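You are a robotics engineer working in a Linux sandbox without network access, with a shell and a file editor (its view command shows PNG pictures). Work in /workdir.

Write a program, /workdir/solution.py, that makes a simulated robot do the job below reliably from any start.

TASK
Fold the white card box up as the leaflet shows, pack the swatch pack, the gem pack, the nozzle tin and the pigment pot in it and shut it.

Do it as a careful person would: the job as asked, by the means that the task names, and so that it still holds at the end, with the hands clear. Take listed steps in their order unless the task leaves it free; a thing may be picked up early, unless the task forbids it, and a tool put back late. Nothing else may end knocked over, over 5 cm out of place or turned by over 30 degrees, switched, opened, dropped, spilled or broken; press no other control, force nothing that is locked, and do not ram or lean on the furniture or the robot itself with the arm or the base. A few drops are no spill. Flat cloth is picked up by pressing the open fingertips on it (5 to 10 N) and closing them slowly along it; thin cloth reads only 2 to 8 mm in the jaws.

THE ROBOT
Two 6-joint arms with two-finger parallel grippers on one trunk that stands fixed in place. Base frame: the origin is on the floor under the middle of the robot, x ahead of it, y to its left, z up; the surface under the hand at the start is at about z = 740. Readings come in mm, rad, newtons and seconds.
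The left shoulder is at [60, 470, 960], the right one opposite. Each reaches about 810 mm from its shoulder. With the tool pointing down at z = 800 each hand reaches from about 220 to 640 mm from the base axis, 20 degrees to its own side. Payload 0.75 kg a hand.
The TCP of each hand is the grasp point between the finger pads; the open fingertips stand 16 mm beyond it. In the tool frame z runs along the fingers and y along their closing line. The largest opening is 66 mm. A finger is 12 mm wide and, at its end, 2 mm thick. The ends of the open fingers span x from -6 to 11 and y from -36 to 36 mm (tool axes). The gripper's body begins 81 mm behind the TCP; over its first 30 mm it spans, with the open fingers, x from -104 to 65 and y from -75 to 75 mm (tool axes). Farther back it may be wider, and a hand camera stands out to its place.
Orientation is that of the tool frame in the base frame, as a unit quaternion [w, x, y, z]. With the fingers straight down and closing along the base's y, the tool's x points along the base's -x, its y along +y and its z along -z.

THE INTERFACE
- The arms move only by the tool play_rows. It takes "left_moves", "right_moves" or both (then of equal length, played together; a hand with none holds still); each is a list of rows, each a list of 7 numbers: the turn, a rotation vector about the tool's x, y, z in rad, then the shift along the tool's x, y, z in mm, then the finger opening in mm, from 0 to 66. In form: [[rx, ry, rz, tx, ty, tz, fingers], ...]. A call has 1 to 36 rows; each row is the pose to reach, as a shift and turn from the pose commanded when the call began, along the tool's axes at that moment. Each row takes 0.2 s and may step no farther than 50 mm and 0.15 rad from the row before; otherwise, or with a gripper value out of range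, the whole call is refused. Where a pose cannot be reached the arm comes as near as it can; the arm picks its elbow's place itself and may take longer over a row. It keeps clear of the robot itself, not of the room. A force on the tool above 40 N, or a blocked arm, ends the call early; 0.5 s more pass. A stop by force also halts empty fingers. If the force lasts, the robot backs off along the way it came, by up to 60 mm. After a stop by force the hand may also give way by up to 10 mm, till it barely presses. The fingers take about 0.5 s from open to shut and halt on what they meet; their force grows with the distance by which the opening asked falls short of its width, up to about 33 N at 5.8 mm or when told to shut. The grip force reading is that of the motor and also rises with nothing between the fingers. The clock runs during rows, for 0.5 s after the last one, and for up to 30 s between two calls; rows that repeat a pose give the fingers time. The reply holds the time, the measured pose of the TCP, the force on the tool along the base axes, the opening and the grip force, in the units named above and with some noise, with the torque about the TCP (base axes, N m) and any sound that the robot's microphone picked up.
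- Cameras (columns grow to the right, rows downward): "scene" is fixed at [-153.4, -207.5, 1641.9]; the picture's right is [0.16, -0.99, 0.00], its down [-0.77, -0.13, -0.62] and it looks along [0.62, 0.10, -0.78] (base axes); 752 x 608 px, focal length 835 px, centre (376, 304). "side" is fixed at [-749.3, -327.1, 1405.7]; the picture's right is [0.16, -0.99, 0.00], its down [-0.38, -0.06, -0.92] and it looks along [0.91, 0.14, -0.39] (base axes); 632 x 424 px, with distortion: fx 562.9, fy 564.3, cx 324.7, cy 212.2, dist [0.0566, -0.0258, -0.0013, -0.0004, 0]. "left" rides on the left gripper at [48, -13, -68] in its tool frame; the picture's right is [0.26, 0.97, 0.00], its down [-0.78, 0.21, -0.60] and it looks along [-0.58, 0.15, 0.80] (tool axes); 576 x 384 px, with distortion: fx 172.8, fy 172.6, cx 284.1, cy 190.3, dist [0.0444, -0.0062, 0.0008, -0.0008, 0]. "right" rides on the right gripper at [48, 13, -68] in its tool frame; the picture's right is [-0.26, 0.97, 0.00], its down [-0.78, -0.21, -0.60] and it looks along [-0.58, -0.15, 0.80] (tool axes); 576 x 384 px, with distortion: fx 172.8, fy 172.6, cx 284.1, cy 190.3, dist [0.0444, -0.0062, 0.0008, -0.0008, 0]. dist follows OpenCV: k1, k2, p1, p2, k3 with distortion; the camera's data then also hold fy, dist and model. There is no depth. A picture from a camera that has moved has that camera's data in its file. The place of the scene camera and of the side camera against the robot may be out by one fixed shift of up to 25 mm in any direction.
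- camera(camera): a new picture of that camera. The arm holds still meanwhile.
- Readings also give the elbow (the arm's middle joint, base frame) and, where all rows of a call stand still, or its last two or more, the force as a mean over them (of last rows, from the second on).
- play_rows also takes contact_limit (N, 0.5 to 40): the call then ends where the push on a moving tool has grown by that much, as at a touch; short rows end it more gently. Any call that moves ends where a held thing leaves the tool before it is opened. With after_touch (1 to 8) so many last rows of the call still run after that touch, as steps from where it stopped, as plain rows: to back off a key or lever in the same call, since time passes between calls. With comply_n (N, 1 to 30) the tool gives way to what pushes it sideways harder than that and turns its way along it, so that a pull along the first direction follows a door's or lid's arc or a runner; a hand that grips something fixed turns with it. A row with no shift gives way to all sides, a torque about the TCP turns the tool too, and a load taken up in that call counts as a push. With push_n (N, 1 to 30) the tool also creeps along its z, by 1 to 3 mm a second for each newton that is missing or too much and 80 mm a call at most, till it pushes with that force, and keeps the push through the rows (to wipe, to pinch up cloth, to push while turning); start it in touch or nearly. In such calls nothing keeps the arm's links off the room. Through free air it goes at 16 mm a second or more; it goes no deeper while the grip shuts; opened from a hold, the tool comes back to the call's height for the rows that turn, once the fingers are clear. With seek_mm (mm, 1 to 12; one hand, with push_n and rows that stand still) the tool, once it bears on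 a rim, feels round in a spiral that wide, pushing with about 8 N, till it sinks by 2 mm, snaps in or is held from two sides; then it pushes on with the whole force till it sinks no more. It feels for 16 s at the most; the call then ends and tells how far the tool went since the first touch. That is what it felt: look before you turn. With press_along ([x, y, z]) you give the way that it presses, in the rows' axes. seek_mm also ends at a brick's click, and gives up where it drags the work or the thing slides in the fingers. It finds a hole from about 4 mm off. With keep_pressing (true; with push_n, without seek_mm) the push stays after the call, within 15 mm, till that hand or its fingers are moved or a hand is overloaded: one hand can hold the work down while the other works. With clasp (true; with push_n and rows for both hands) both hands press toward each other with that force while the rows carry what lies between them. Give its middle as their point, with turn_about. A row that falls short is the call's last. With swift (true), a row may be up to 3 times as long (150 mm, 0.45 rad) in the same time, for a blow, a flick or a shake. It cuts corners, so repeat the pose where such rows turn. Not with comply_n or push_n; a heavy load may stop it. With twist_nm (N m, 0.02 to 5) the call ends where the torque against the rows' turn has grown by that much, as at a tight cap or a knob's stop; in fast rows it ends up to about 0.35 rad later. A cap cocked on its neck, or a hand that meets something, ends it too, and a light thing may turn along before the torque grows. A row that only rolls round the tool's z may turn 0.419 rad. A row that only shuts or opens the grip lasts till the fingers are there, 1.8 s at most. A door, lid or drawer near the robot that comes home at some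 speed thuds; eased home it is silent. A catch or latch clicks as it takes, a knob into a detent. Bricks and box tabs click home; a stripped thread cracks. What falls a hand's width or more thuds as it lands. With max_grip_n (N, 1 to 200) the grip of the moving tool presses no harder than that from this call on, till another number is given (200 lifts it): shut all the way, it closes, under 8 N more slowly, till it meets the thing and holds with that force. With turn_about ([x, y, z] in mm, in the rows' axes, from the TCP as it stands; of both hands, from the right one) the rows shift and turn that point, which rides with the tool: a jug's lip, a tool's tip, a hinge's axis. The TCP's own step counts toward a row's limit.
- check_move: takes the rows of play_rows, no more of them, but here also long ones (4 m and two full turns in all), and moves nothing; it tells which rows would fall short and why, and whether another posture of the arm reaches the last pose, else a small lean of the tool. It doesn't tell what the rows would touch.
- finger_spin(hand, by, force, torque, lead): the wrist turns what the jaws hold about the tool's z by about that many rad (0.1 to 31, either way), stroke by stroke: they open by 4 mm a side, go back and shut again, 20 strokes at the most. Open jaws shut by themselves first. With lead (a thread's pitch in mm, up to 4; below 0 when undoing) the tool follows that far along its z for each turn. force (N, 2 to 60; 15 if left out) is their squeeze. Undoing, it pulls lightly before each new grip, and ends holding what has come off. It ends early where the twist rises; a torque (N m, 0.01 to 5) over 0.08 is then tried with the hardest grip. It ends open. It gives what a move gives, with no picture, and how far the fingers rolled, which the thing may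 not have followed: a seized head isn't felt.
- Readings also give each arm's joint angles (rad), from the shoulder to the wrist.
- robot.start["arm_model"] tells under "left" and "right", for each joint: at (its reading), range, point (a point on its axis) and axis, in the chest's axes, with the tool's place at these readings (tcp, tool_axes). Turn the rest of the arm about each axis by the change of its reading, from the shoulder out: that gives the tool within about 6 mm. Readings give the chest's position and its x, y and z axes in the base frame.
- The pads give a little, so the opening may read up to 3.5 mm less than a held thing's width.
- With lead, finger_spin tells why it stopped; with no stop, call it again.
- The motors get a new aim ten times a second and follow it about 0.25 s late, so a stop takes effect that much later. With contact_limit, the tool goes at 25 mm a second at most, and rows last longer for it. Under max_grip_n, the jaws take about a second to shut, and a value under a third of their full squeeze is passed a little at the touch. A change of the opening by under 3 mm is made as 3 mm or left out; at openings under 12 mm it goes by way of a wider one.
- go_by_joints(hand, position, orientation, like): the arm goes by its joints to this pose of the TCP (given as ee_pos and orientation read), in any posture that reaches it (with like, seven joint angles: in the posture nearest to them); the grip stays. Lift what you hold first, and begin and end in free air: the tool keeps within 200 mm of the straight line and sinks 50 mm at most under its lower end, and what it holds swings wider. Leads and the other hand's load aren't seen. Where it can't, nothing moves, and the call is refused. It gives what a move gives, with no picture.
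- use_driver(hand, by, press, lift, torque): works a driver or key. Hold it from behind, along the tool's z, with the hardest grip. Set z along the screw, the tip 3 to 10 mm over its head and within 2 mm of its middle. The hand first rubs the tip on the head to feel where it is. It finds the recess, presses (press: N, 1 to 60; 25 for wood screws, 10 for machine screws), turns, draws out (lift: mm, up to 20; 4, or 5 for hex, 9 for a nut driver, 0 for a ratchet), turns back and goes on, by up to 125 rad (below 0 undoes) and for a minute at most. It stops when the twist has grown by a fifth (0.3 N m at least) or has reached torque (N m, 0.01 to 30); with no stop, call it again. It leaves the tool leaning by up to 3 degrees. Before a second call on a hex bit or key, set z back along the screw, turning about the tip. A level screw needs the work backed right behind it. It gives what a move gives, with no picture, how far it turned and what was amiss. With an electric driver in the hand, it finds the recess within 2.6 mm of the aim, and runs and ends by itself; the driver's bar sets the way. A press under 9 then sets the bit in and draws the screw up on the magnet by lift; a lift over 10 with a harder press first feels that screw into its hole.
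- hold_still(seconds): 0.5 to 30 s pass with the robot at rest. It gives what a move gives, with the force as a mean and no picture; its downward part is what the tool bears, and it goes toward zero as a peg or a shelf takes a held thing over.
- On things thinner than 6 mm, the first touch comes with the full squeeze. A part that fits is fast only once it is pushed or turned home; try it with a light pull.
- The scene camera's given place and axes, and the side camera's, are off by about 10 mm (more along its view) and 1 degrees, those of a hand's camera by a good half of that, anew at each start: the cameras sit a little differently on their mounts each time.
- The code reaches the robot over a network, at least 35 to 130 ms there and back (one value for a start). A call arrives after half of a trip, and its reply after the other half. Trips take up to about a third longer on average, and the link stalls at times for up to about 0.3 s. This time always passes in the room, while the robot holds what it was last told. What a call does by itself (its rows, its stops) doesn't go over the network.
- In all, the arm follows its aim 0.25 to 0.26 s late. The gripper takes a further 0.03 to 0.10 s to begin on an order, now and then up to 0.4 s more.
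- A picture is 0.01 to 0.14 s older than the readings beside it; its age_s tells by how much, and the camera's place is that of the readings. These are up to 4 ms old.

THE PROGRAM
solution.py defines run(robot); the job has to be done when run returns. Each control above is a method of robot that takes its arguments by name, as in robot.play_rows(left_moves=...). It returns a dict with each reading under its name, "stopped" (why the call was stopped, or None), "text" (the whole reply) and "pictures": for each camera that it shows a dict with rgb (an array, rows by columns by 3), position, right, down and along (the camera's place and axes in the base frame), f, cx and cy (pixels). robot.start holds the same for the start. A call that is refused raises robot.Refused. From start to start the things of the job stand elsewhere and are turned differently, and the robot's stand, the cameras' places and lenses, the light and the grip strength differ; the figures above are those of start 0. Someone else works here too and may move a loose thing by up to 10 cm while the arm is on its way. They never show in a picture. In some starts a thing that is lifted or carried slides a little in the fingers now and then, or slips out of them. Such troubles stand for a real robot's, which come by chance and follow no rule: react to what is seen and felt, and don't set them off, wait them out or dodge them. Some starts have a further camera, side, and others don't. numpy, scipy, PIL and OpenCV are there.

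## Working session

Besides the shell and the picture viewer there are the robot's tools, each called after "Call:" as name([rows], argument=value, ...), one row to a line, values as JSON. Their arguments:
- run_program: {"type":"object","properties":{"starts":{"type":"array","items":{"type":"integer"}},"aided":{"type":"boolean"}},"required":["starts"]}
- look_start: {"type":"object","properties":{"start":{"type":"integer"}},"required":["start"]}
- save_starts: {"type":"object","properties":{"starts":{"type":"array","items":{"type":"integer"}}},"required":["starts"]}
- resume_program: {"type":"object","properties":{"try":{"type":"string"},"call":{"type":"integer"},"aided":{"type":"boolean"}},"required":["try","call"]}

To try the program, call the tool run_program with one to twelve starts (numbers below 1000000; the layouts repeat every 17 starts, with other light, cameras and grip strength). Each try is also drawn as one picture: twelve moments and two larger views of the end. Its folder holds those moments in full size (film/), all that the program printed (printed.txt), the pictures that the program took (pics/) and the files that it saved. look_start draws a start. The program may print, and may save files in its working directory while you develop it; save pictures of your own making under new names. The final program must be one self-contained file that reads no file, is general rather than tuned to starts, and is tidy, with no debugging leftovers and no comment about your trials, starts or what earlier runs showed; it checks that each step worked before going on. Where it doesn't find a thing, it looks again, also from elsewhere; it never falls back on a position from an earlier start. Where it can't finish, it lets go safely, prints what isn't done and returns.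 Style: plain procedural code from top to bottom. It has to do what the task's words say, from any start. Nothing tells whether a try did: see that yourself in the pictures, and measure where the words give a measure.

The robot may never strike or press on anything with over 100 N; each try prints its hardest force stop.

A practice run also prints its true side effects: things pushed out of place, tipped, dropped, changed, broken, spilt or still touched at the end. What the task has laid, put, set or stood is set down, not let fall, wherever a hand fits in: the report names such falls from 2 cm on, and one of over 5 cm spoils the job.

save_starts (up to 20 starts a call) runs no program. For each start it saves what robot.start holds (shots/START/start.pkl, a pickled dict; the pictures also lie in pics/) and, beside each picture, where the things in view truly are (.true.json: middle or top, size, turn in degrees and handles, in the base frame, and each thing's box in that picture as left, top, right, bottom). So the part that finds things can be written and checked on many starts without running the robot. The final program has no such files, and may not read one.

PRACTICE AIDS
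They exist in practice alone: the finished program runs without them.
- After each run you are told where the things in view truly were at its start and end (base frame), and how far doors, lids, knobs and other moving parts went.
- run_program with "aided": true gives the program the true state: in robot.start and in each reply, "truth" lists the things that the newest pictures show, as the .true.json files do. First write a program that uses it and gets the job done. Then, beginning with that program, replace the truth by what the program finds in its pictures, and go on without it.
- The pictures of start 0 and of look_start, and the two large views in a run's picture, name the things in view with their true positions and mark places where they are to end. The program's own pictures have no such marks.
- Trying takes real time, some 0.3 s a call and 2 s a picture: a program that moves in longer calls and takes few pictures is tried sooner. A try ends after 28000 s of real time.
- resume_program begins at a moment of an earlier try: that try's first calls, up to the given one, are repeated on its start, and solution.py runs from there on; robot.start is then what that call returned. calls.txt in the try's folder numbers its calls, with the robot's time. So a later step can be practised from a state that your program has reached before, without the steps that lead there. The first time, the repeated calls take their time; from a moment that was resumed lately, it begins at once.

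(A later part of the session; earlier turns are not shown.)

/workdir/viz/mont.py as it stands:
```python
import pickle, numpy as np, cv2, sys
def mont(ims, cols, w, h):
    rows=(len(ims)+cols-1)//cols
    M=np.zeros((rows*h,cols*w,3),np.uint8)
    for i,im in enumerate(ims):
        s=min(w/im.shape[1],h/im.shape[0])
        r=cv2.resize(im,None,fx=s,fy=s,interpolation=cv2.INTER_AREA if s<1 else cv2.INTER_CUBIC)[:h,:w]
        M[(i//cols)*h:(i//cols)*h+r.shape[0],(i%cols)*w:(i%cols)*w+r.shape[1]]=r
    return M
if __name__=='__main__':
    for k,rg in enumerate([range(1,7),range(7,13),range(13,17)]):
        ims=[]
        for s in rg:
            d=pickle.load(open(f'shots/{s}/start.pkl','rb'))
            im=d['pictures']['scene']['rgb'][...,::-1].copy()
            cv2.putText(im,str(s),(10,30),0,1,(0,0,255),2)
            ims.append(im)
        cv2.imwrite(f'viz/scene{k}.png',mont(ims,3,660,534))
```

View /workdir/viz/scene0.png

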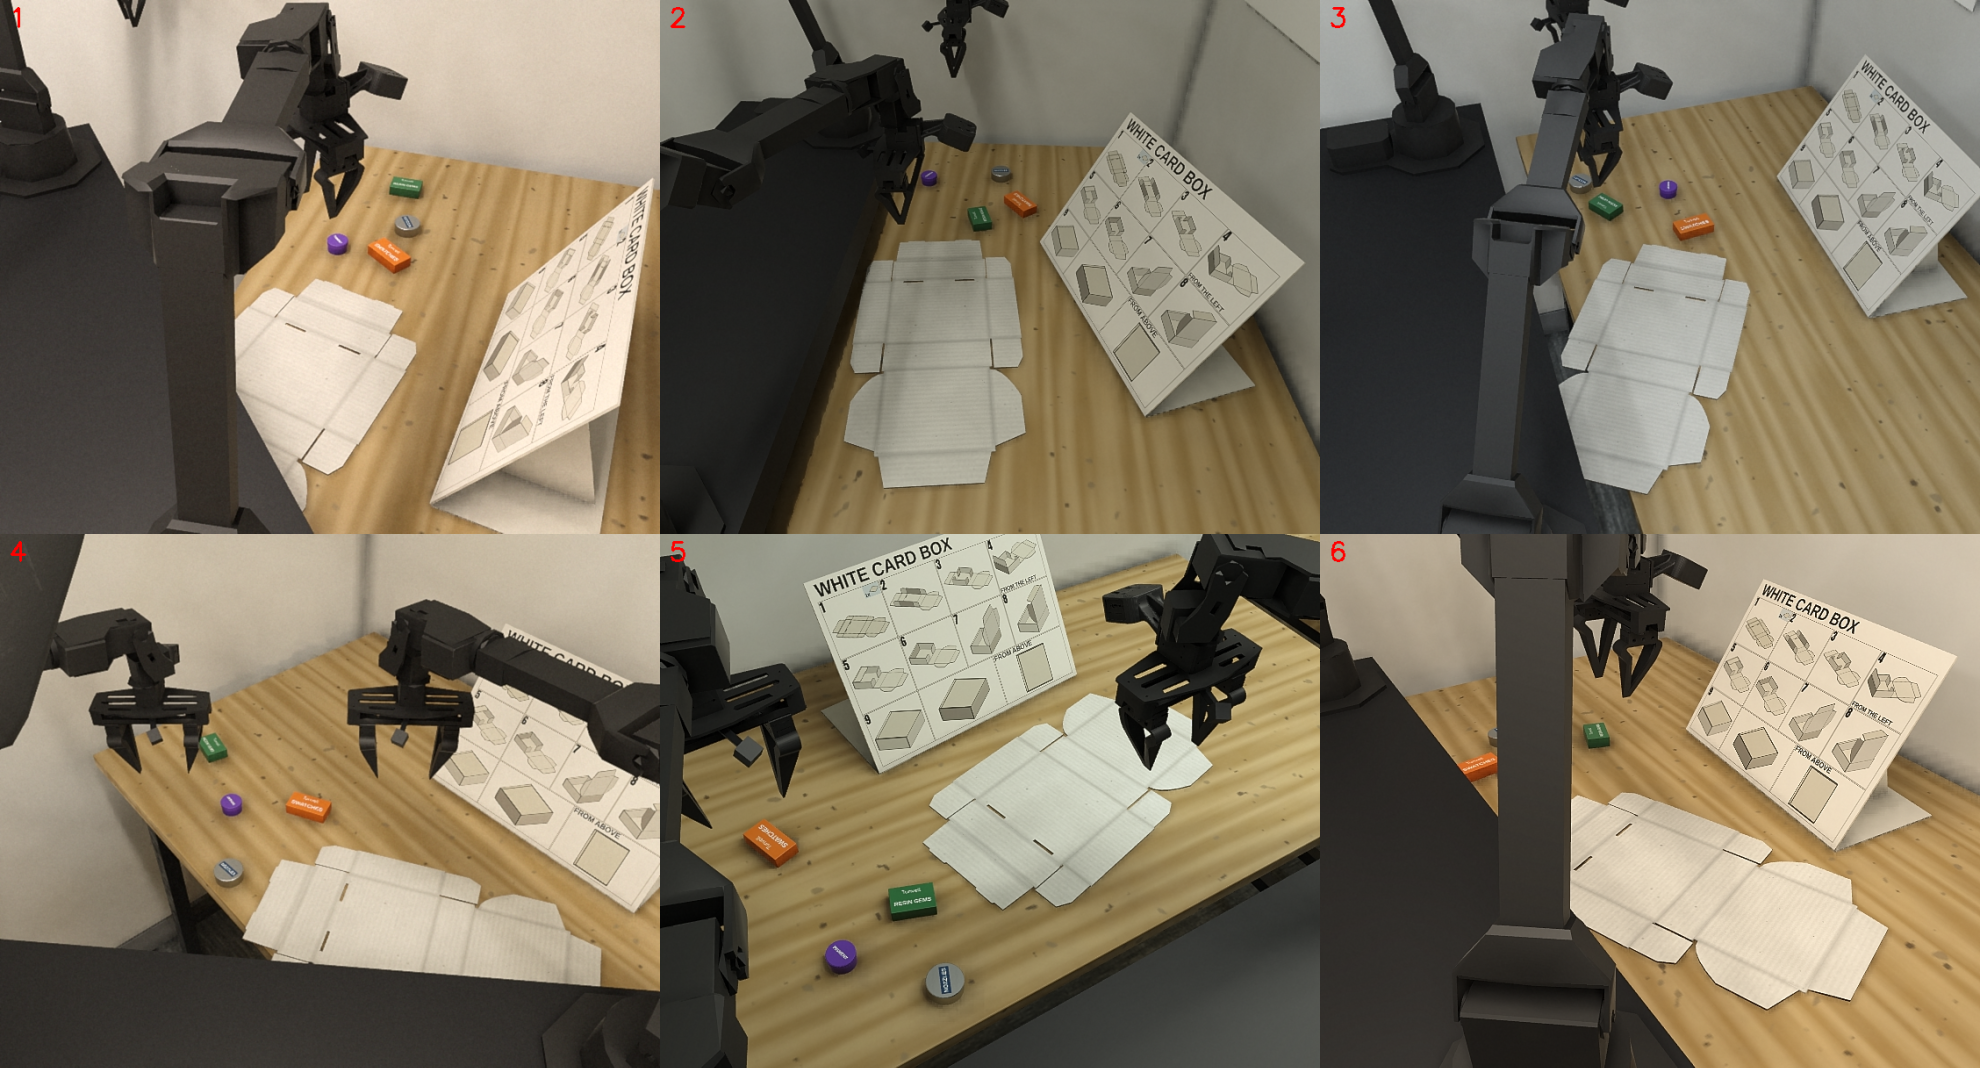

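View /workdir/viz/scene1.png

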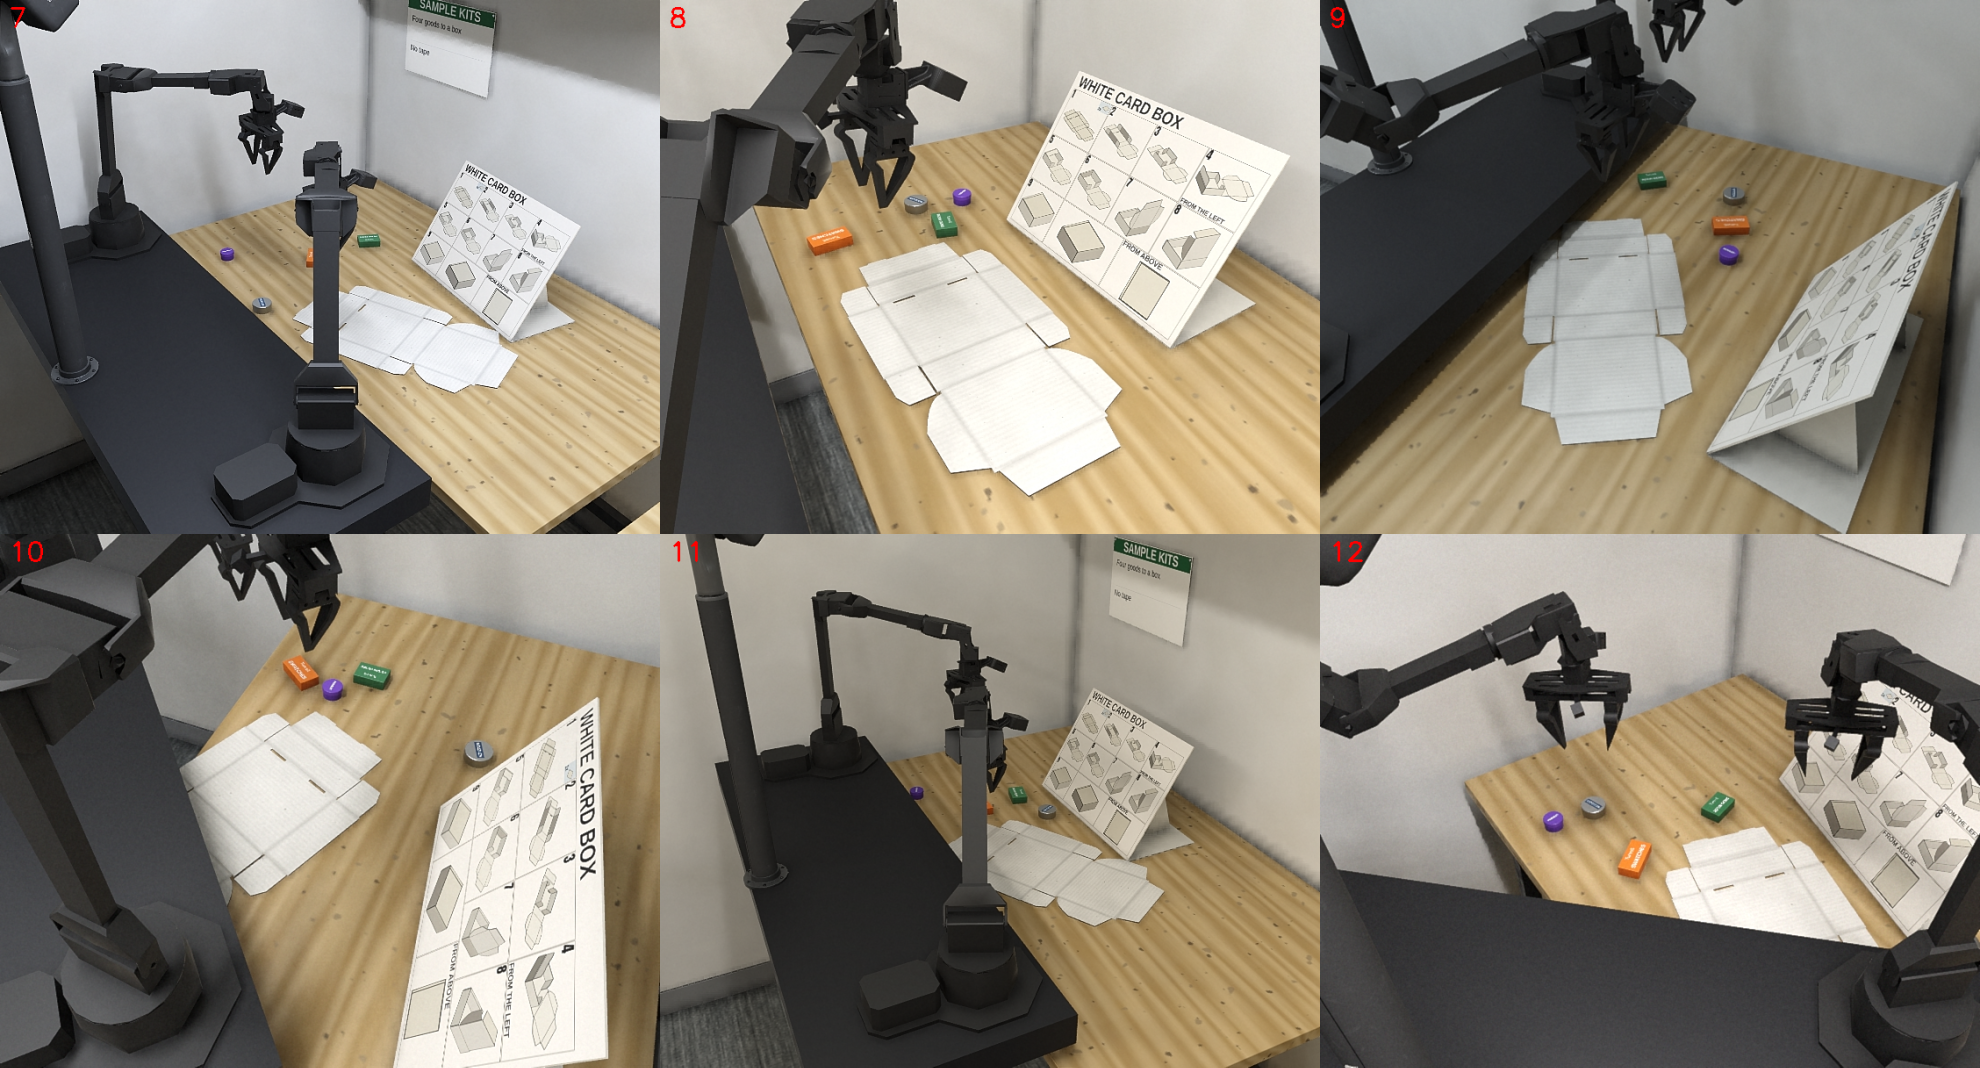

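View /workdir/viz/scene2.png

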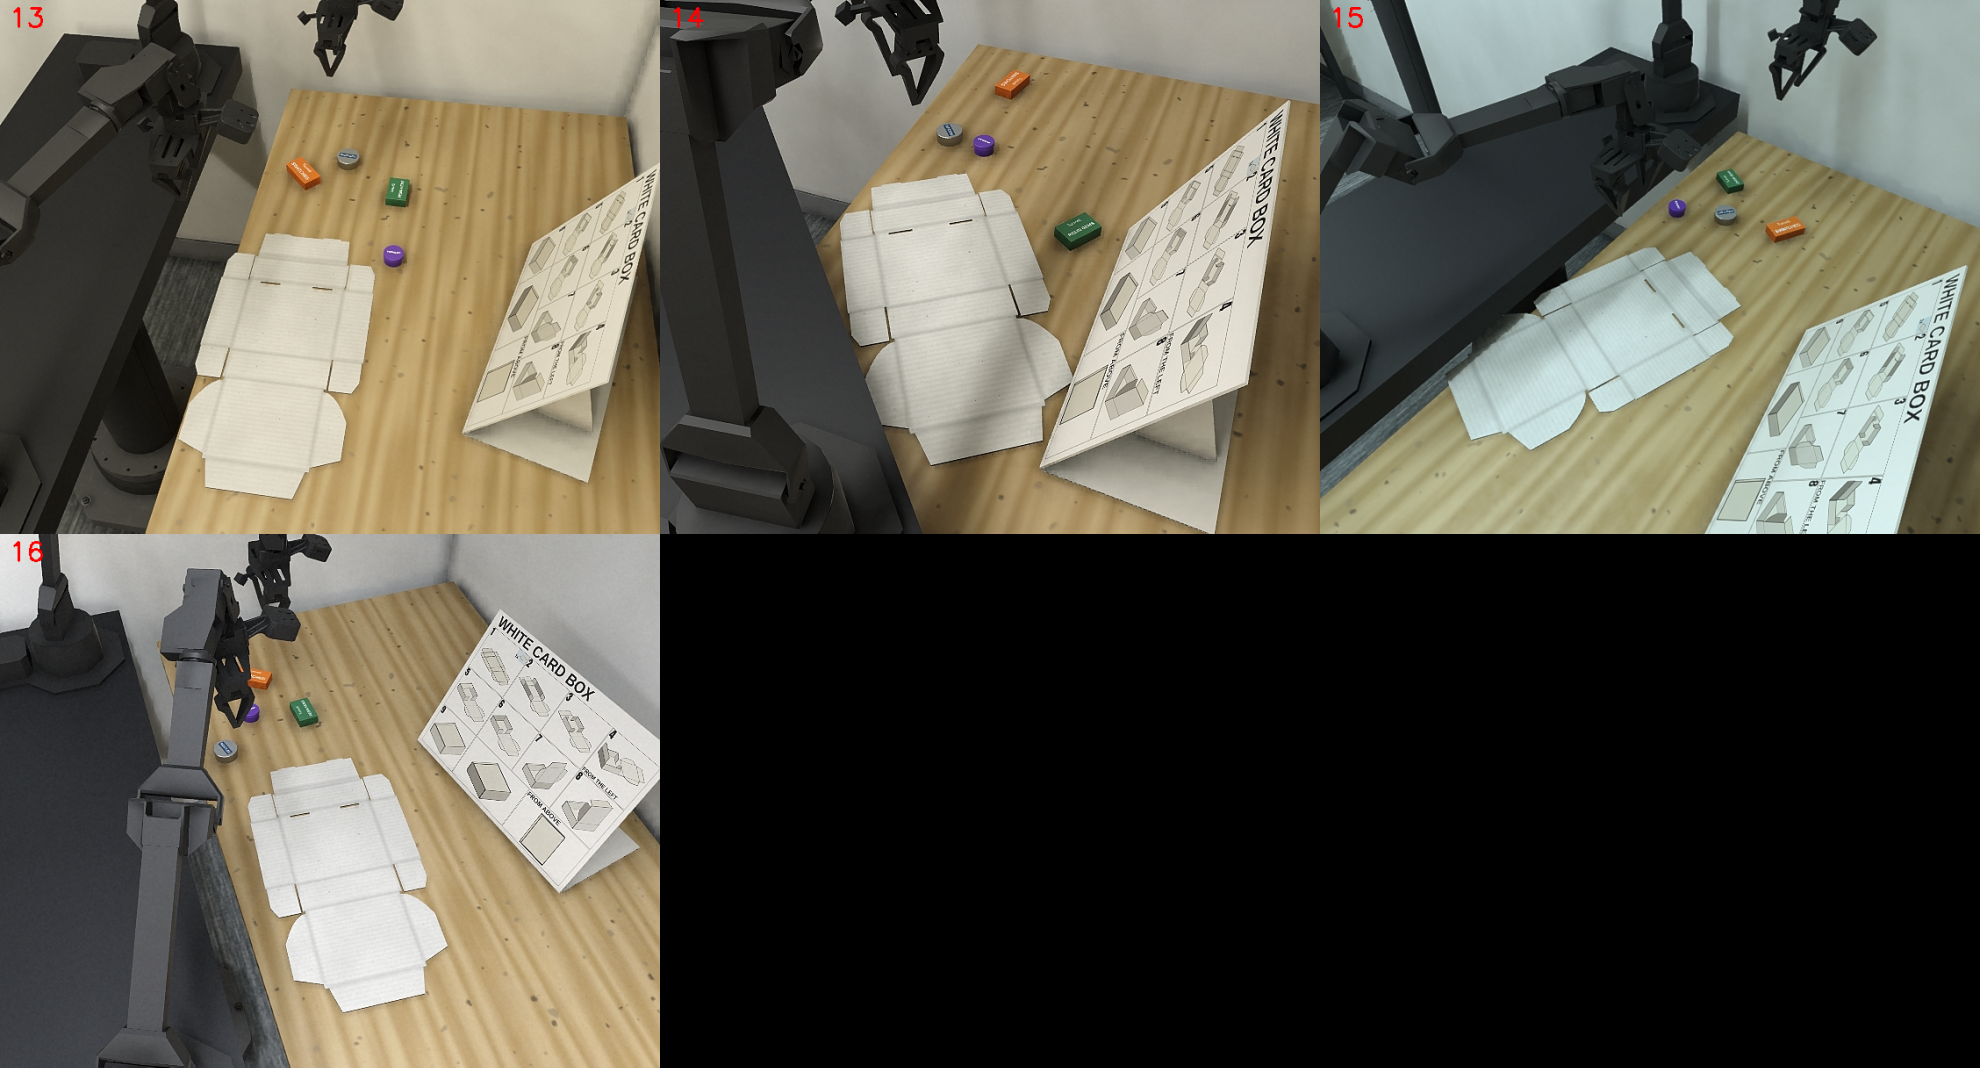

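```bash
cd /workdir; python3 -c "
import json,pickle
for s in range(17):
    th={}
    for c in ['scene','left','right','side']:
        try:
            for t in json.load(open(f'shots/{s}/pics/000_{c}.true.json'))['things']: th[t['name']]=t
        except Exception as e: pass
    d=pickle.load(open(f'shots/{s}/start.pkl','rb'))
    b=th['white card box']
    print(s,b['centre'],b['size'],b['yaw'],th['white card box inside']['size'],'|',[(k[:3],th[k]['centre'][:2],th[k]['yaw']) for k in ['swatch pack','gem pack','nozzle tin','pigment pot'] if k in th], d['left_ee_pos'],d['right_ee_pos'], d['arm_model']['left']['point'][0], d['chest position'])
    if s in (1,2): print(list(th))
for k in ['swatch pack','gem pack','nozzle tin','pigment pot']: print(th[k])
"
python3 -c "
import pickle,cv2
d=pickle.load(open('/workdir/shots/5/start.pkl','rb'))
im=d['pictures']['scene']['rgb'][...,::-1]
cv2.imwrite('/workdir/viz/leaf5.png',cv2.resize(im[0:290,150:490],None,fx=4,fy=4,interpolation=cv2.INTER_CUBIC))
d=pickle.load(open('/workdir/shots/8/start.pkl','rb'))
im=d['pictures']['scene']['rgb'][...,::-1]
cv2.imwrite('/workdir/viz/leaf8.png',cv2.resize(im[70:400,390:730],None,fx=4,fy=4,interpolation=cv2.INTER_CUBIC))
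"
```

```text
0 [376.0, -154.0, 741.0] [173.0, 153.0, 3.0] 130.0 [146.0, 116.0] | [('swa', [675.0, -155.0], 0.0), ('gem', [556.0, 192.0], 32.0), ('noz', [426.0, 114.0], -16.0), ('pig', [614.0, 122.0], 143.0)] [386.4, 160.6, 973.3] [336.4, -112.0, 1047.3] [60.0, 470.0, -48.0] [-0.1, -0.1, 959.9]
1 [295.0, -124.0, 741.0] [173.0, 153.0, 3.0] 122.0 [146.0, 116.0] | [('swa', [549.0, 33.0], -81.0), ('gem', [694.0, 204.0], -44.0), ('noz', [624.0, 91.0], 75.0), ('pig', [484.0, 101.0], -91.0)] [322.0, 721.1, 995.8] [325.5, -138.6, 1043.1] [60.0, 470.0, -48.1] [0.1, -0.1, 959.9]
['white card box', 'swatch pack', 'white card box inside', 'gem pack', 'nozzle tin', 'pigment pot', 'white card box front wall', 'white card box left side', 'white card box wall top', 'white card box left front ear', 'white card box back wall', 'white card box right side', 'white card box inner wall', 'white card box left back ear', 'white card box right front ear', 'white card box right back ear']
2 [333.0, -16.0, 741.0] [173.0, 153.0, 3.0] -174.0 [146.0, 116.0] | [('swa', [479.0, 303.0], 127.0), ('gem', [392.0, 244.0], 106.0), ('noz', [434.0, 425.0], 4.0), ('pig', [266.0, 395.0], -124.0)] [327.5, 474.9, 989.2] [289.0, 11.0, 944.9] [60.0, 470.0, -48.1] [0.0, 0.1, 959.9]
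['white card box', 'swatch pack', 'white card box inside', 'gem pack', 'nozzle tin', 'pigment pot', 'white card box right side', 'white card box front wall', 'white card box right front ear', 'white card box wall top', 'white card box inner wall', 'white card box back wall', 'white card box right back ear', 'white card box left side', 'white card box left front ear', 'white card box left back ear']
3 [378.0, -55.0, 741.0] [173.0, 153.0, 3.0] 147.0 [146.0, 116.0] | [('swa', [516.0, 157.0], 5.0), ('gem', [369.0, 270.0], 121.0), ('noz', [338.0, 360.0], 124.0), ('pig', [506.0, 283.0], -110.0)] [331.9, 333.2, 1041.6] [289.7, -12.7, 1064.2] [60.0, 470.0, -48.0] [0.1, -0.1, 960.0]
4 [304.0, -179.0, 741.0] [173.0, 153.0, 3.0] 167.0 [146.0, 116.0] | [('swa', [544.0, -46.0], -107.0), ('gem', [692.0, 160.0], -146.0), ('noz', [382.0, 65.0], -130.0), ('pig', [536.0, 91.0], 39.0)] [394.9, 137.3, 970.5] [370.7, -193.2, 1008.8] [60.0, 470.0, -48.0] [-0.0, 0.1, 960.0]
5 [487.0, -49.0, 741.0] [173.0, 153.0, 3.0] -165.0 [146.0, 116.0] | [('swa', [616.0, 344.0], 20.0), ('gem', [426.0, 211.0], -109.0), ('noz', [299.0, 229.0], -21.0), ('pig', [395.0, 325.0], -162.0)] [400.7, 366.9, 1067.8] [286.8, -41.2, 1038.9] [60.0, 470.0, -48.1] [0.0, -0.0, 960.1]
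6 [344.0, -154.0, 741.0] [173.0, 153.0, 3.0] -157.0 [146.0, 116.0] | [('swa', [240.0, 208.0], 7.0), ('gem', [465.0, 202.0], 71.0), ('noz', [315.0, 293.0], 91.0), ('pig', [350.0, 156.0], 134.0)] [312.8, 166.3, 1045.3] [340.9, -95.8, 1000.6] [60.0, 470.0, -48.0] [-0.1, 0.1, 960.0]
7 [454.0, -114.0, 741.0] [173.0, 153.0, 3.0] -157.0 [146.0, 116.0] | [('swa', [506.0, 229.0], 52.0), ('gem', [685.0, 221.0], 151.0), ('noz', [270.0, 106.0], -109.0), ('pig', [320.0, 378.0], -10.0)] [352.6, 225.2, 1063.2] [343.6, -84.8, 992.3] [60.0, 470.0, -48.0] [-0.1, 0.2, 960.2]
8 [451.0, -26.0, 741.0] [173.0, 153.0, 3.0] -178.0 [146.0, 116.0] | [('swa', [340.0, 253.0], -175.0), ('gem', [545.0, 210.0], -103.0), ('noz', [527.0, 305.0], 120.0), ('pig', [620.0, 288.0], -149.0)] [406.8, 344.1, 987.7] [353.4, -22.7, 989.7] [60.0, 470.0, -48.0] [-0.0, 0.1, 960.1]
9 [320.0, -30.0, 741.0] [173.0, 153.0, 3.0] -149.0 [146.0, 116.0] | [('swa', [471.0, 224.0], -151.0), ('gem', [252.0, 303.0], 40.0), ('noz', [441.0, 327.0], 110.0), ('pig', [501.0, 134.0], -10.0)] [318.3, 272.0, 1065.7] [353.5, -20.3, 999.9] [60.0, 470.0, -48.0] [0.3, 0.1, 960.1]
10 [293.0, -180.0, 741.0] [173.0, 153.0, 3.0] 111.0 [146.0, 116.0] | [('swa', [448.0, 64.0], -82.0), ('gem', [567.0, 3.0], 135.0), ('noz', [646.0, -244.0], -113.0), ('pig', [484.0, -5.0], -135.0)] [347.8, 65.9, 975.3] [351.5, -226.6, 1077.0] [60.0, 470.0, -48.0] [-0.0, -0.1, 960.0]
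11 [367.0, -51.0, 741.0] [173.0, 153.0, 3.0] -150.0 [146.0, 116.0] | [('swa', [354.0, 200.0], 178.0), ('gem', [484.0, 227.0], -104.0), ('noz', [512.0, 113.0], -154.0), ('pig', [242.0, 354.0], 68.0)] [367.8, 292.0, 982.6] [289.2, -2.7, 945.6] [60.0, 470.0, -48.0] [-0.1, 0.2, 960.1]
12 [286.0, -304.0, 741.0] [173.0, 153.0, 3.0] 118.0 [146.0, 116.0] | [('swa', [359.0, -69.0], -8.0), ('gem', [521.0, -199.0], -26.0), ('noz', [476.0, 36.0], 62.0), ('pig', [424.0, 100.0], -35.0)] [355.1, 6.6, 1005.7] [377.8, -366.1, 983.0] [60.0, 470.0, -48.0] [0.2, -0.1, 960.0]
13 [418.0, -43.0, 741.0] [173.0, 153.0, 3.0] -179.0 [146.0, 116.0] | [('swa', [376.0, 310.0], -46.0), ('gem', [572.0, 283.0], 88.0), ('noz', [460.0, 364.0], -5.0), ('pig', [583.0, 115.0], -2.0)] [440.6, 348.5, 1004.3] [289.1, -24.5, 1037.2] [60.0, 470.0, -48.0] [-0.1, -0.0, 960.0]
14 [342.0, -120.0, 741.0] [173.0, 153.0, 3.0] 169.0 [146.0, 116.0] | [('swa', [649.0, 262.0], -148.0), ('gem', [554.0, -161.0], 10.0), ('noz', [471.0, 156.0], 85.0), ('pig', [513.0, 97.0], 121.0)] [331.8, 124.2, 1046.8] [334.8, -115.7, 1035.6] [60.0, 470.0, -48.0] [0.1, -0.1, 960.0]
15 [344.0, -46.0, 741.0] [173.0, 153.0, 3.0] 159.0 [146.0, 116.0] | [('swa', [460.0, 326.0], 59.0), ('gem', [286.0, 392.0], 149.0), ('noz', [338.0, 286.0], -130.0), ('pig', [245.0, 239.0], -39.0)] [375.0, 403.4, 1010.4] [287.1, 28.9, 943.4] [60.0, 470.0, -48.1] [-0.1, -0.1, 960.0]
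16 [436.0, -69.0, 741.0] [173.0, 153.0, 3.0] 175.0 [146.0, 116.0] | [('swa', [414.0, 391.0], -36.0), ('gem', [484.0, 255.0], 94.0), ('noz', [304.0, 198.0], -73.0), ('pig', [379.0, 287.0], 8.0)] [438.6, 310.4, 977.1] [289.4, -1.5, 1063.0] [60.0, 470.0, -48.0] [0.3, 0.0, 960.0]
{'name': 'swatch pack', 'centre': [414.0, 391.0, 750.0], 'size': [72.0, 38.0, 20.0], 'yaw': -36.0, 'tilt': 0, 'foot_top_z': [740.0, 760.0], 'box': [206, 168, 239, 182]}
{'name': 'gem pack', 'centre': [484.0, 255.0, 750.0], 'size': [60.0, 40.0, 20.0], 'yaw': 94.0, 'tilt': 0, 'foot_top_z': [740.0, 760.0], 'box': [254, 178, 279, 196]}
{'name': 'nozzle tin', 'centre': [304.0, 198.0, 750.0], 'size': [47.0, 47.0, 20.0], 'yaw': -73.0, 'tilt': 0, 'foot_top_z': [740.0, 760.0], 'box': [181, 198, 206, 215]}
{'name': 'pigment pot', 'centre': [379.0, 287.0, 751.0], 'size': [37.0, 37.0, 22.0], 'yaw': 8.0, 'tilt': 0, 'foot_top_z': [740.0, 762.0], 'box': [210, 182, 227, 196]}
```

View /workdir/viz/leaf8.png

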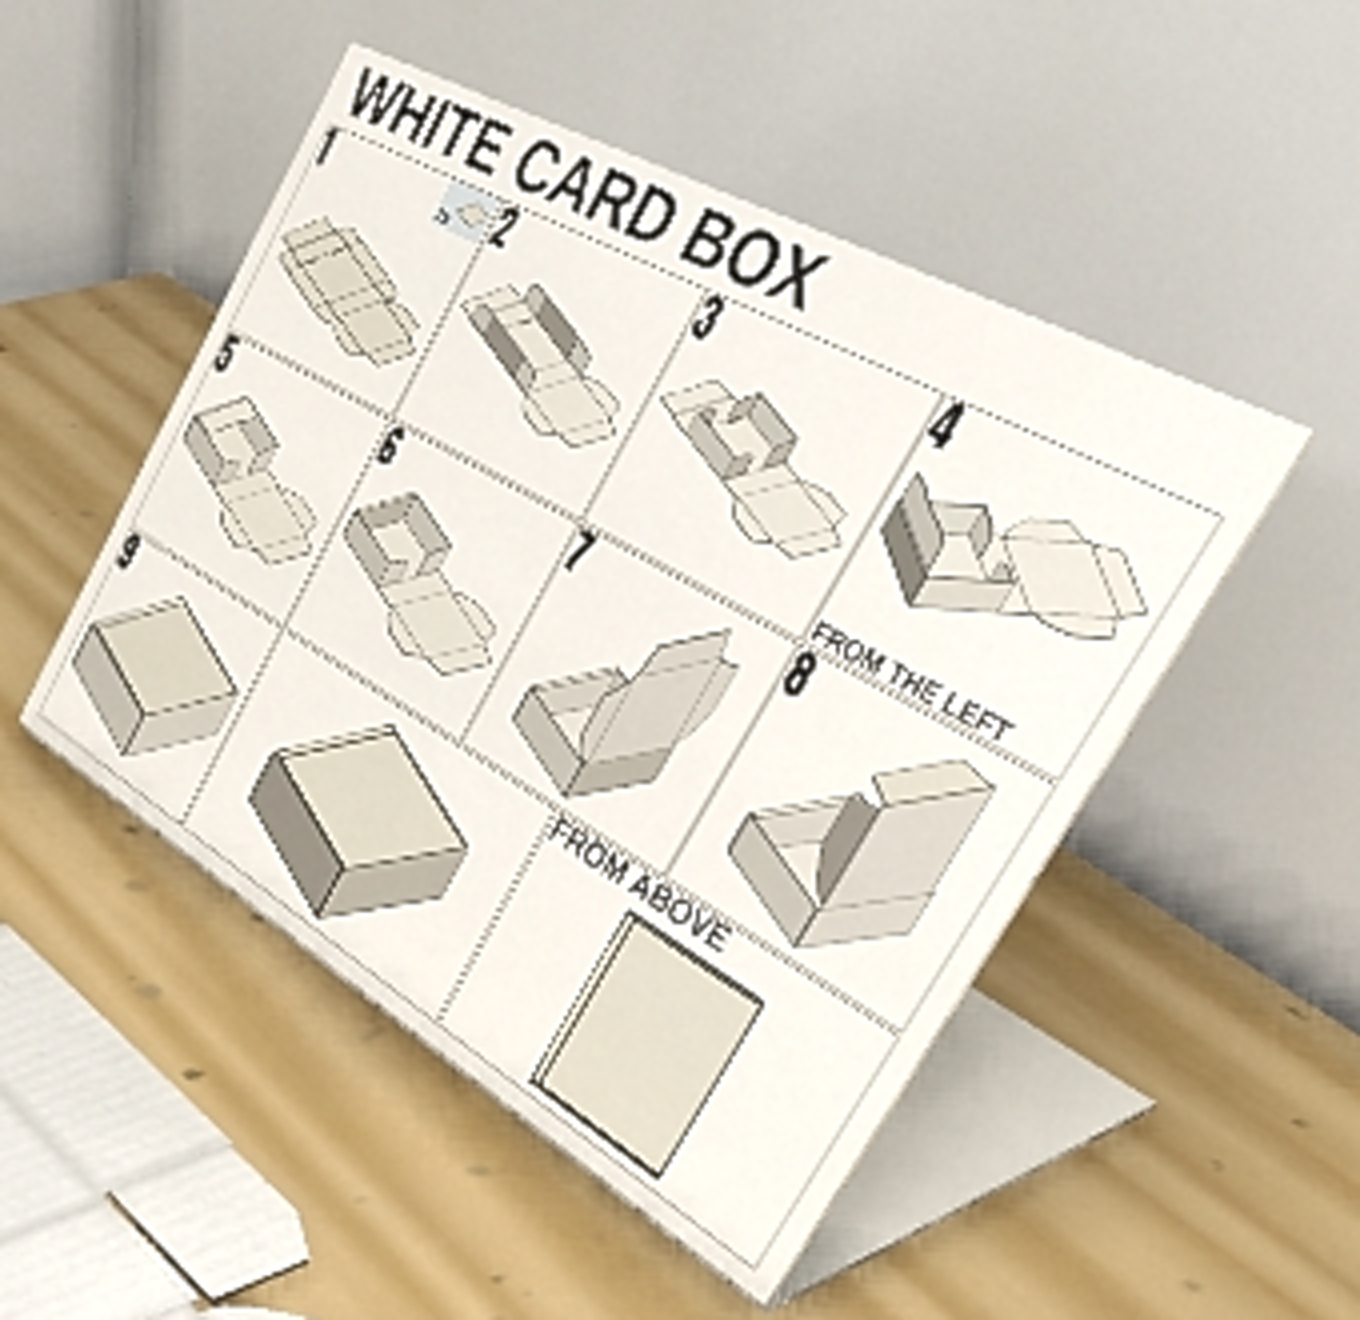

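```bash
cd /workdir; python3 -c "
import sys; sys.path.insert(0,'viz')
from mont import *
ims=[]
for s,c in [(8,'right'),(2,'right'),(13,'left'),(8,'side')]:
    d=pickle.load(open(f'shots/{s}/start.pkl','rb'))
    ims.append(d['pictures'][c]['rgb'][...,::-1])
cv2.imwrite('viz/a.png',mont(ims,2,864,576))
for s in range(17):
    d=pickle.load(open(f'shots/{s}/start.pkl','rb'))
    print(s,[(c,p['rgb'].shape[:2],round(p['f']),p.get('dist',[0])[0]) for c,p in d['pictures'].items()], d['pictures']['scene']['position'])
print({k:v for k,v in d['pictures']['right'].items() if k!='rgb'})
"
```

```text
0 [('scene', (608, 752), 835, 0), ('right', (384, 576), 173, np.float64(0.0444)), ('left', (384, 576), 173, np.float64(0.0444)), ('side', (424, 632), 563, np.float64(0.0566))] [-153.4 -207.5 1641.9]
1 [('scene', (608, 752), 776, 0), ('right', (384, 576), 173, np.float64(0.0444)), ('left', (384, 576), 173, np.float64(0.0444)), ('side', (424, 632), 563, np.float64(0.0566))] [   2.8 -737.2 1494.8]
2 [('scene', (608, 752), 582, 0), ('right', (384, 576), 173, np.float64(0.0444)), ('left', (384, 576), 173, np.float64(0.0444)), ('side', (424, 632), 563, np.float64(0.0566))] [ 428.8 -636.1 1412. ]
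3 [('scene', (608, 752), 835, 0), ('right', (384, 576), 173, np.float64(0.0444)), ('left', (384, 576), 173, np.float64(0.0444)), ('side', (424, 632), 563, np.float64(0.0566))] [ 118.8 -890.4 1681.7]
4 [('scene', (608, 752), 739, 0), ('right', (384, 576), 173, np.float64(0.0444)), ('left', (384, 576), 173, np.float64(0.0444)), ('side', (424, 632), 563, np.float64(0.0566))] [-261.1 -170.9 1555.2]
5 [('scene', (608, 752), 788, 0), ('right', (384, 576), 173, np.float64(0.0444)), ('left', (384, 576), 173, np.float64(0.0444)), ('side', (424, 632), 563, np.float64(0.0566))] [ -65.7  381.2 1526.5]
6 [('scene', (608, 752), 731, 0), ('right', (384, 576), 173, np.float64(0.0444)), ('left', (384, 576), 173, np.float64(0.0444)), ('side', (424, 632), 481, np.float64(0.0566))] [ -32.2 -756.4 1326.6]
7 [('scene', (608, 752), 835, 0), ('right', (384, 576), 173, np.float64(0.0444)), ('left', (384, 576), 173, np.float64(0.0444)), ('side', (424, 632), 540, np.float64(0.0566))] [ -460.4 -1228.7  1742.3]
8 [('scene', (608, 752), 657, 0), ('right', (384, 576), 173, np.float64(0.0444)), ('left', (384, 576), 173, np.float64(0.0444)), ('side', (424, 632), 563, np.float64(0.0566))] [ 173.8 -649.8 1316.3]
9 [('scene', (608, 752), 599, 0), ('right', (384, 576), 173, np.float64(0.0444)), ('left', (384, 576), 173, np.float64(0.0444)), ('side', (424, 632), 563, np.float64(0.0566))] [ 706.  -603.2 1421.5]
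10 [('scene', (608, 752), 689, 0), ('right', (384, 576), 173, np.float64(0.0444)), ('left', (384, 576), 173, np.float64(0.0444)), ('side', (424, 632), 563, np.float64(0.0566))] [ 174.9 -775.1 1499.6]
11 [('scene', (608, 752), 835, 0), ('right', (384, 576), 173, np.float64(0.0444)), ('left', (384, 576), 173, np.float64(0.0444)), ('side', (424, 632), 563, np.float64(0.0566))] [ -279.8 -1340.2  1700.5]
12 [('scene', (608, 752), 727, 0), ('right', (384, 576), 173, np.float64(0.0444)), ('left', (384, 576), 173, np.float64(0.0444)), ('side', (424, 632), 436, np.float64(0.0566))] [-391.2 -226.2 1577.3]
13 [('scene', (608, 752), 825, 0), ('right', (384, 576), 173, np.float64(0.0444)), ('left', (384, 576), 173, np.float64(0.0444)), ('side', (424, 632), 563, np.float64(0.0566))] [ 639.3 -765.3 1782.7]
14 [('scene', (608, 752), 716, 0), ('right', (384, 576), 173, np.float64(0.0444)), ('left', (384, 576), 173, np.float64(0.0444)), ('side', (424, 632), 563, np.float64(0.0566))] [ 148.4 -764.8 1425.1]
15 [('scene', (608, 752), 580, 0), ('right', (384, 576), 173, np.float64(0.0444)), ('left', (384, 576), 173, np.float64(0.0444)), ('side', (424, 632), 510, np.float64(0.0566))] [ 690.1 -480.5 1500.9]
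16 [('scene', (608, 752), 830, 0), ('right', (384, 576), 173, np.float64(0.0444)), ('left', (384, 576), 173, np.float64(0.0444)), ('side', (424, 632), 484, np.float64(0.0566))] [ 174.9 -774.  1794.6]
{'position': array([ 243.2,   12.4, 1130.7]), 'right': array([ 0.2538,  0.9671, -0.0142]), 'down': array([ 0.7802, -0.1961,  0.5941]), 'along': array([ 0.5717, -0.1618, -0.8044]), 'f': 172.8, 'cx': 284.1, 'cy': 190.3, 'fy': 172.6, 'dist': array([ 0.0444, -0.0062,  0.0008, -0.0008,  0.    ]), 'model': 'radial', 'age_s': 0.039}
```

View /workdir/viz/a.png

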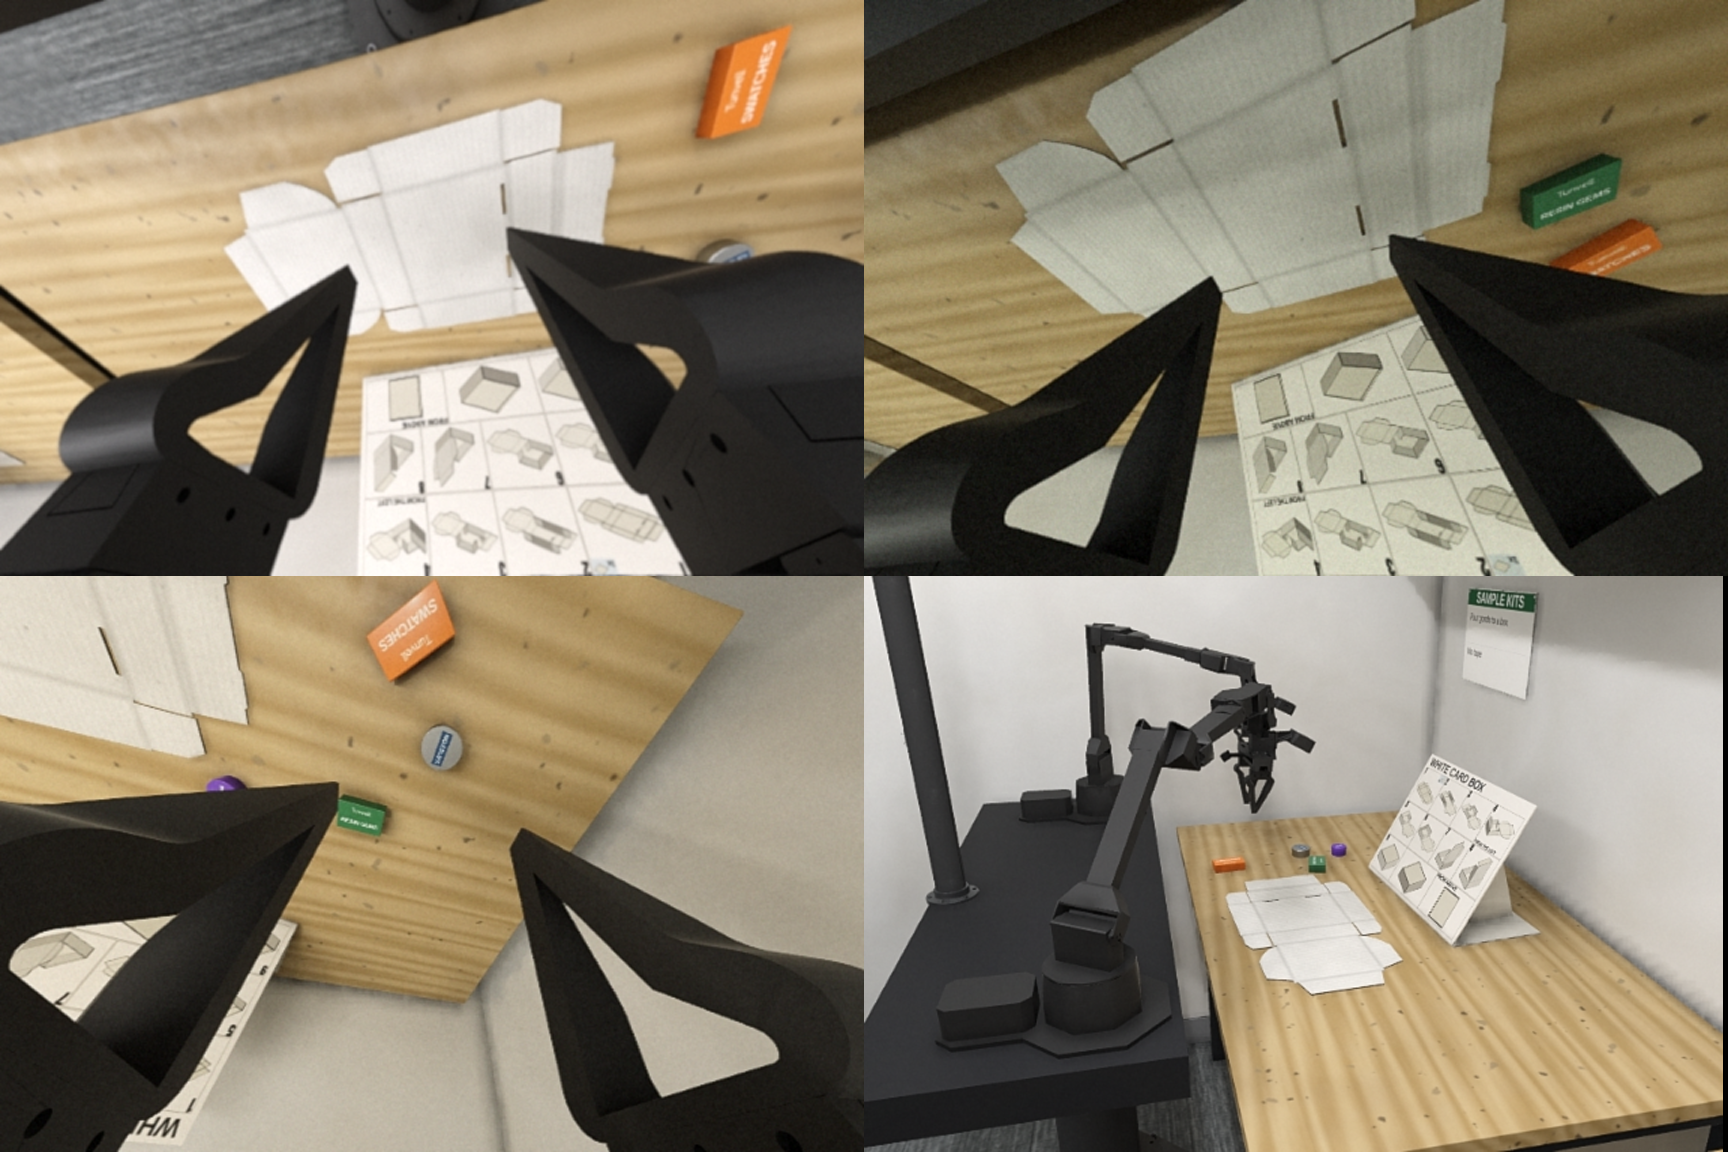

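Call:
save_starts(starts=[17,18,19,20,21,22,23,24,25,26,27,28,29,30,31,32,33,34,51,68])

```text
shots/17: start.pkl, pics/000_scene.true.json, pics/000_right.true.json, pics/000_left.true.json, pics/000_side.true.json
shots/18: start.pkl, pics/000_scene.true.json, pics/000_right.true.json, pics/000_left.true.json, pics/000_side.true.json
shots/19: start.pkl, pics/000_scene.true.json, pics/000_right.true.json, pics/000_left.true.json, pics/000_side.true.json
shots/20: start.pkl, pics/000_scene.true.json, pics/000_right.true.json, pics/000_left.true.json, pics/000_side.true.json
shots/21: start.pkl, pics/000_scene.true.json, pics/000_right.true.json, pics/000_left.true.json, pics/000_side.true.json
shots/22: start.pkl, pics/000_scene.true.json, pics/000_right.true.json, pics/000_left.true.json, pics/000_side.true.json
shots/23: start.pkl, pics/000_scene.true.json, pics/000_right.true.json, pics/000_left.true.json, pics/000_side.true.json
shots/24: start.pkl, pics/000_scene.true.json, pics/000_right.true.json, pics/000_left.true.json, pics/000_side.true.json
shots/25: start.pkl, pics/000_scene.true.json, pics/000_right.true.json, pics/000_left.true.json, pics/000_side.true.json
shots/26: start.pkl, pics/000_scene.true.json, pics/000_right.true.json, pics/000_left.true.json, pics/000_side.true.json
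shots/27: start.pkl, pics/000_scene.true.json, pics/000_right.true.json, pics/000_left.true.json, pics/000_side.true.json
shots/28: start.pkl, pics/000_scene.true.json, pics/000_right.true.json, pics/000_left.true.json, pics/000_side.true.json
shots/29: start.pkl, pics/000_scene.true.json, pics/000_right.true.json, pics/000_left.true.json, pics/000_side.true.json
shots/30: start.pkl, pics/000_scene.true.json, pics/000_right.true.json, pics/000_left.true.json, pics/000_side.true.json
shots/31: start.pkl, pics/000_scene.true.json, pics/000_right.true.json, pics/000_left.true.json, pics/000_side.true.json
shots/32: start.pkl, pics/000_scene.true.json, pics/000_right.true.json, pics/000_left.true.json, pics/000_side.true.json
shots/33: start.pkl, pics/000_scene.true.json, pics/000_right.true.json, pics/000_left.true.json, pics/000_side.true.json
shots/34: start.pkl, pics/000_scene.true.json, pics/000_right.true.json, pics/000_left.true.json, pics/000_side.true.json
shots/51: start.pkl, pics/000_scene.true.json, pics/000_right.true.json, pics/000_left.true.json, pics/000_side.true.json
shots/68: start.pkl, pics/000_scene.true.json, pics/000_right.true.json, pics/000_left.true.json, pics/000_side.true.json
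```

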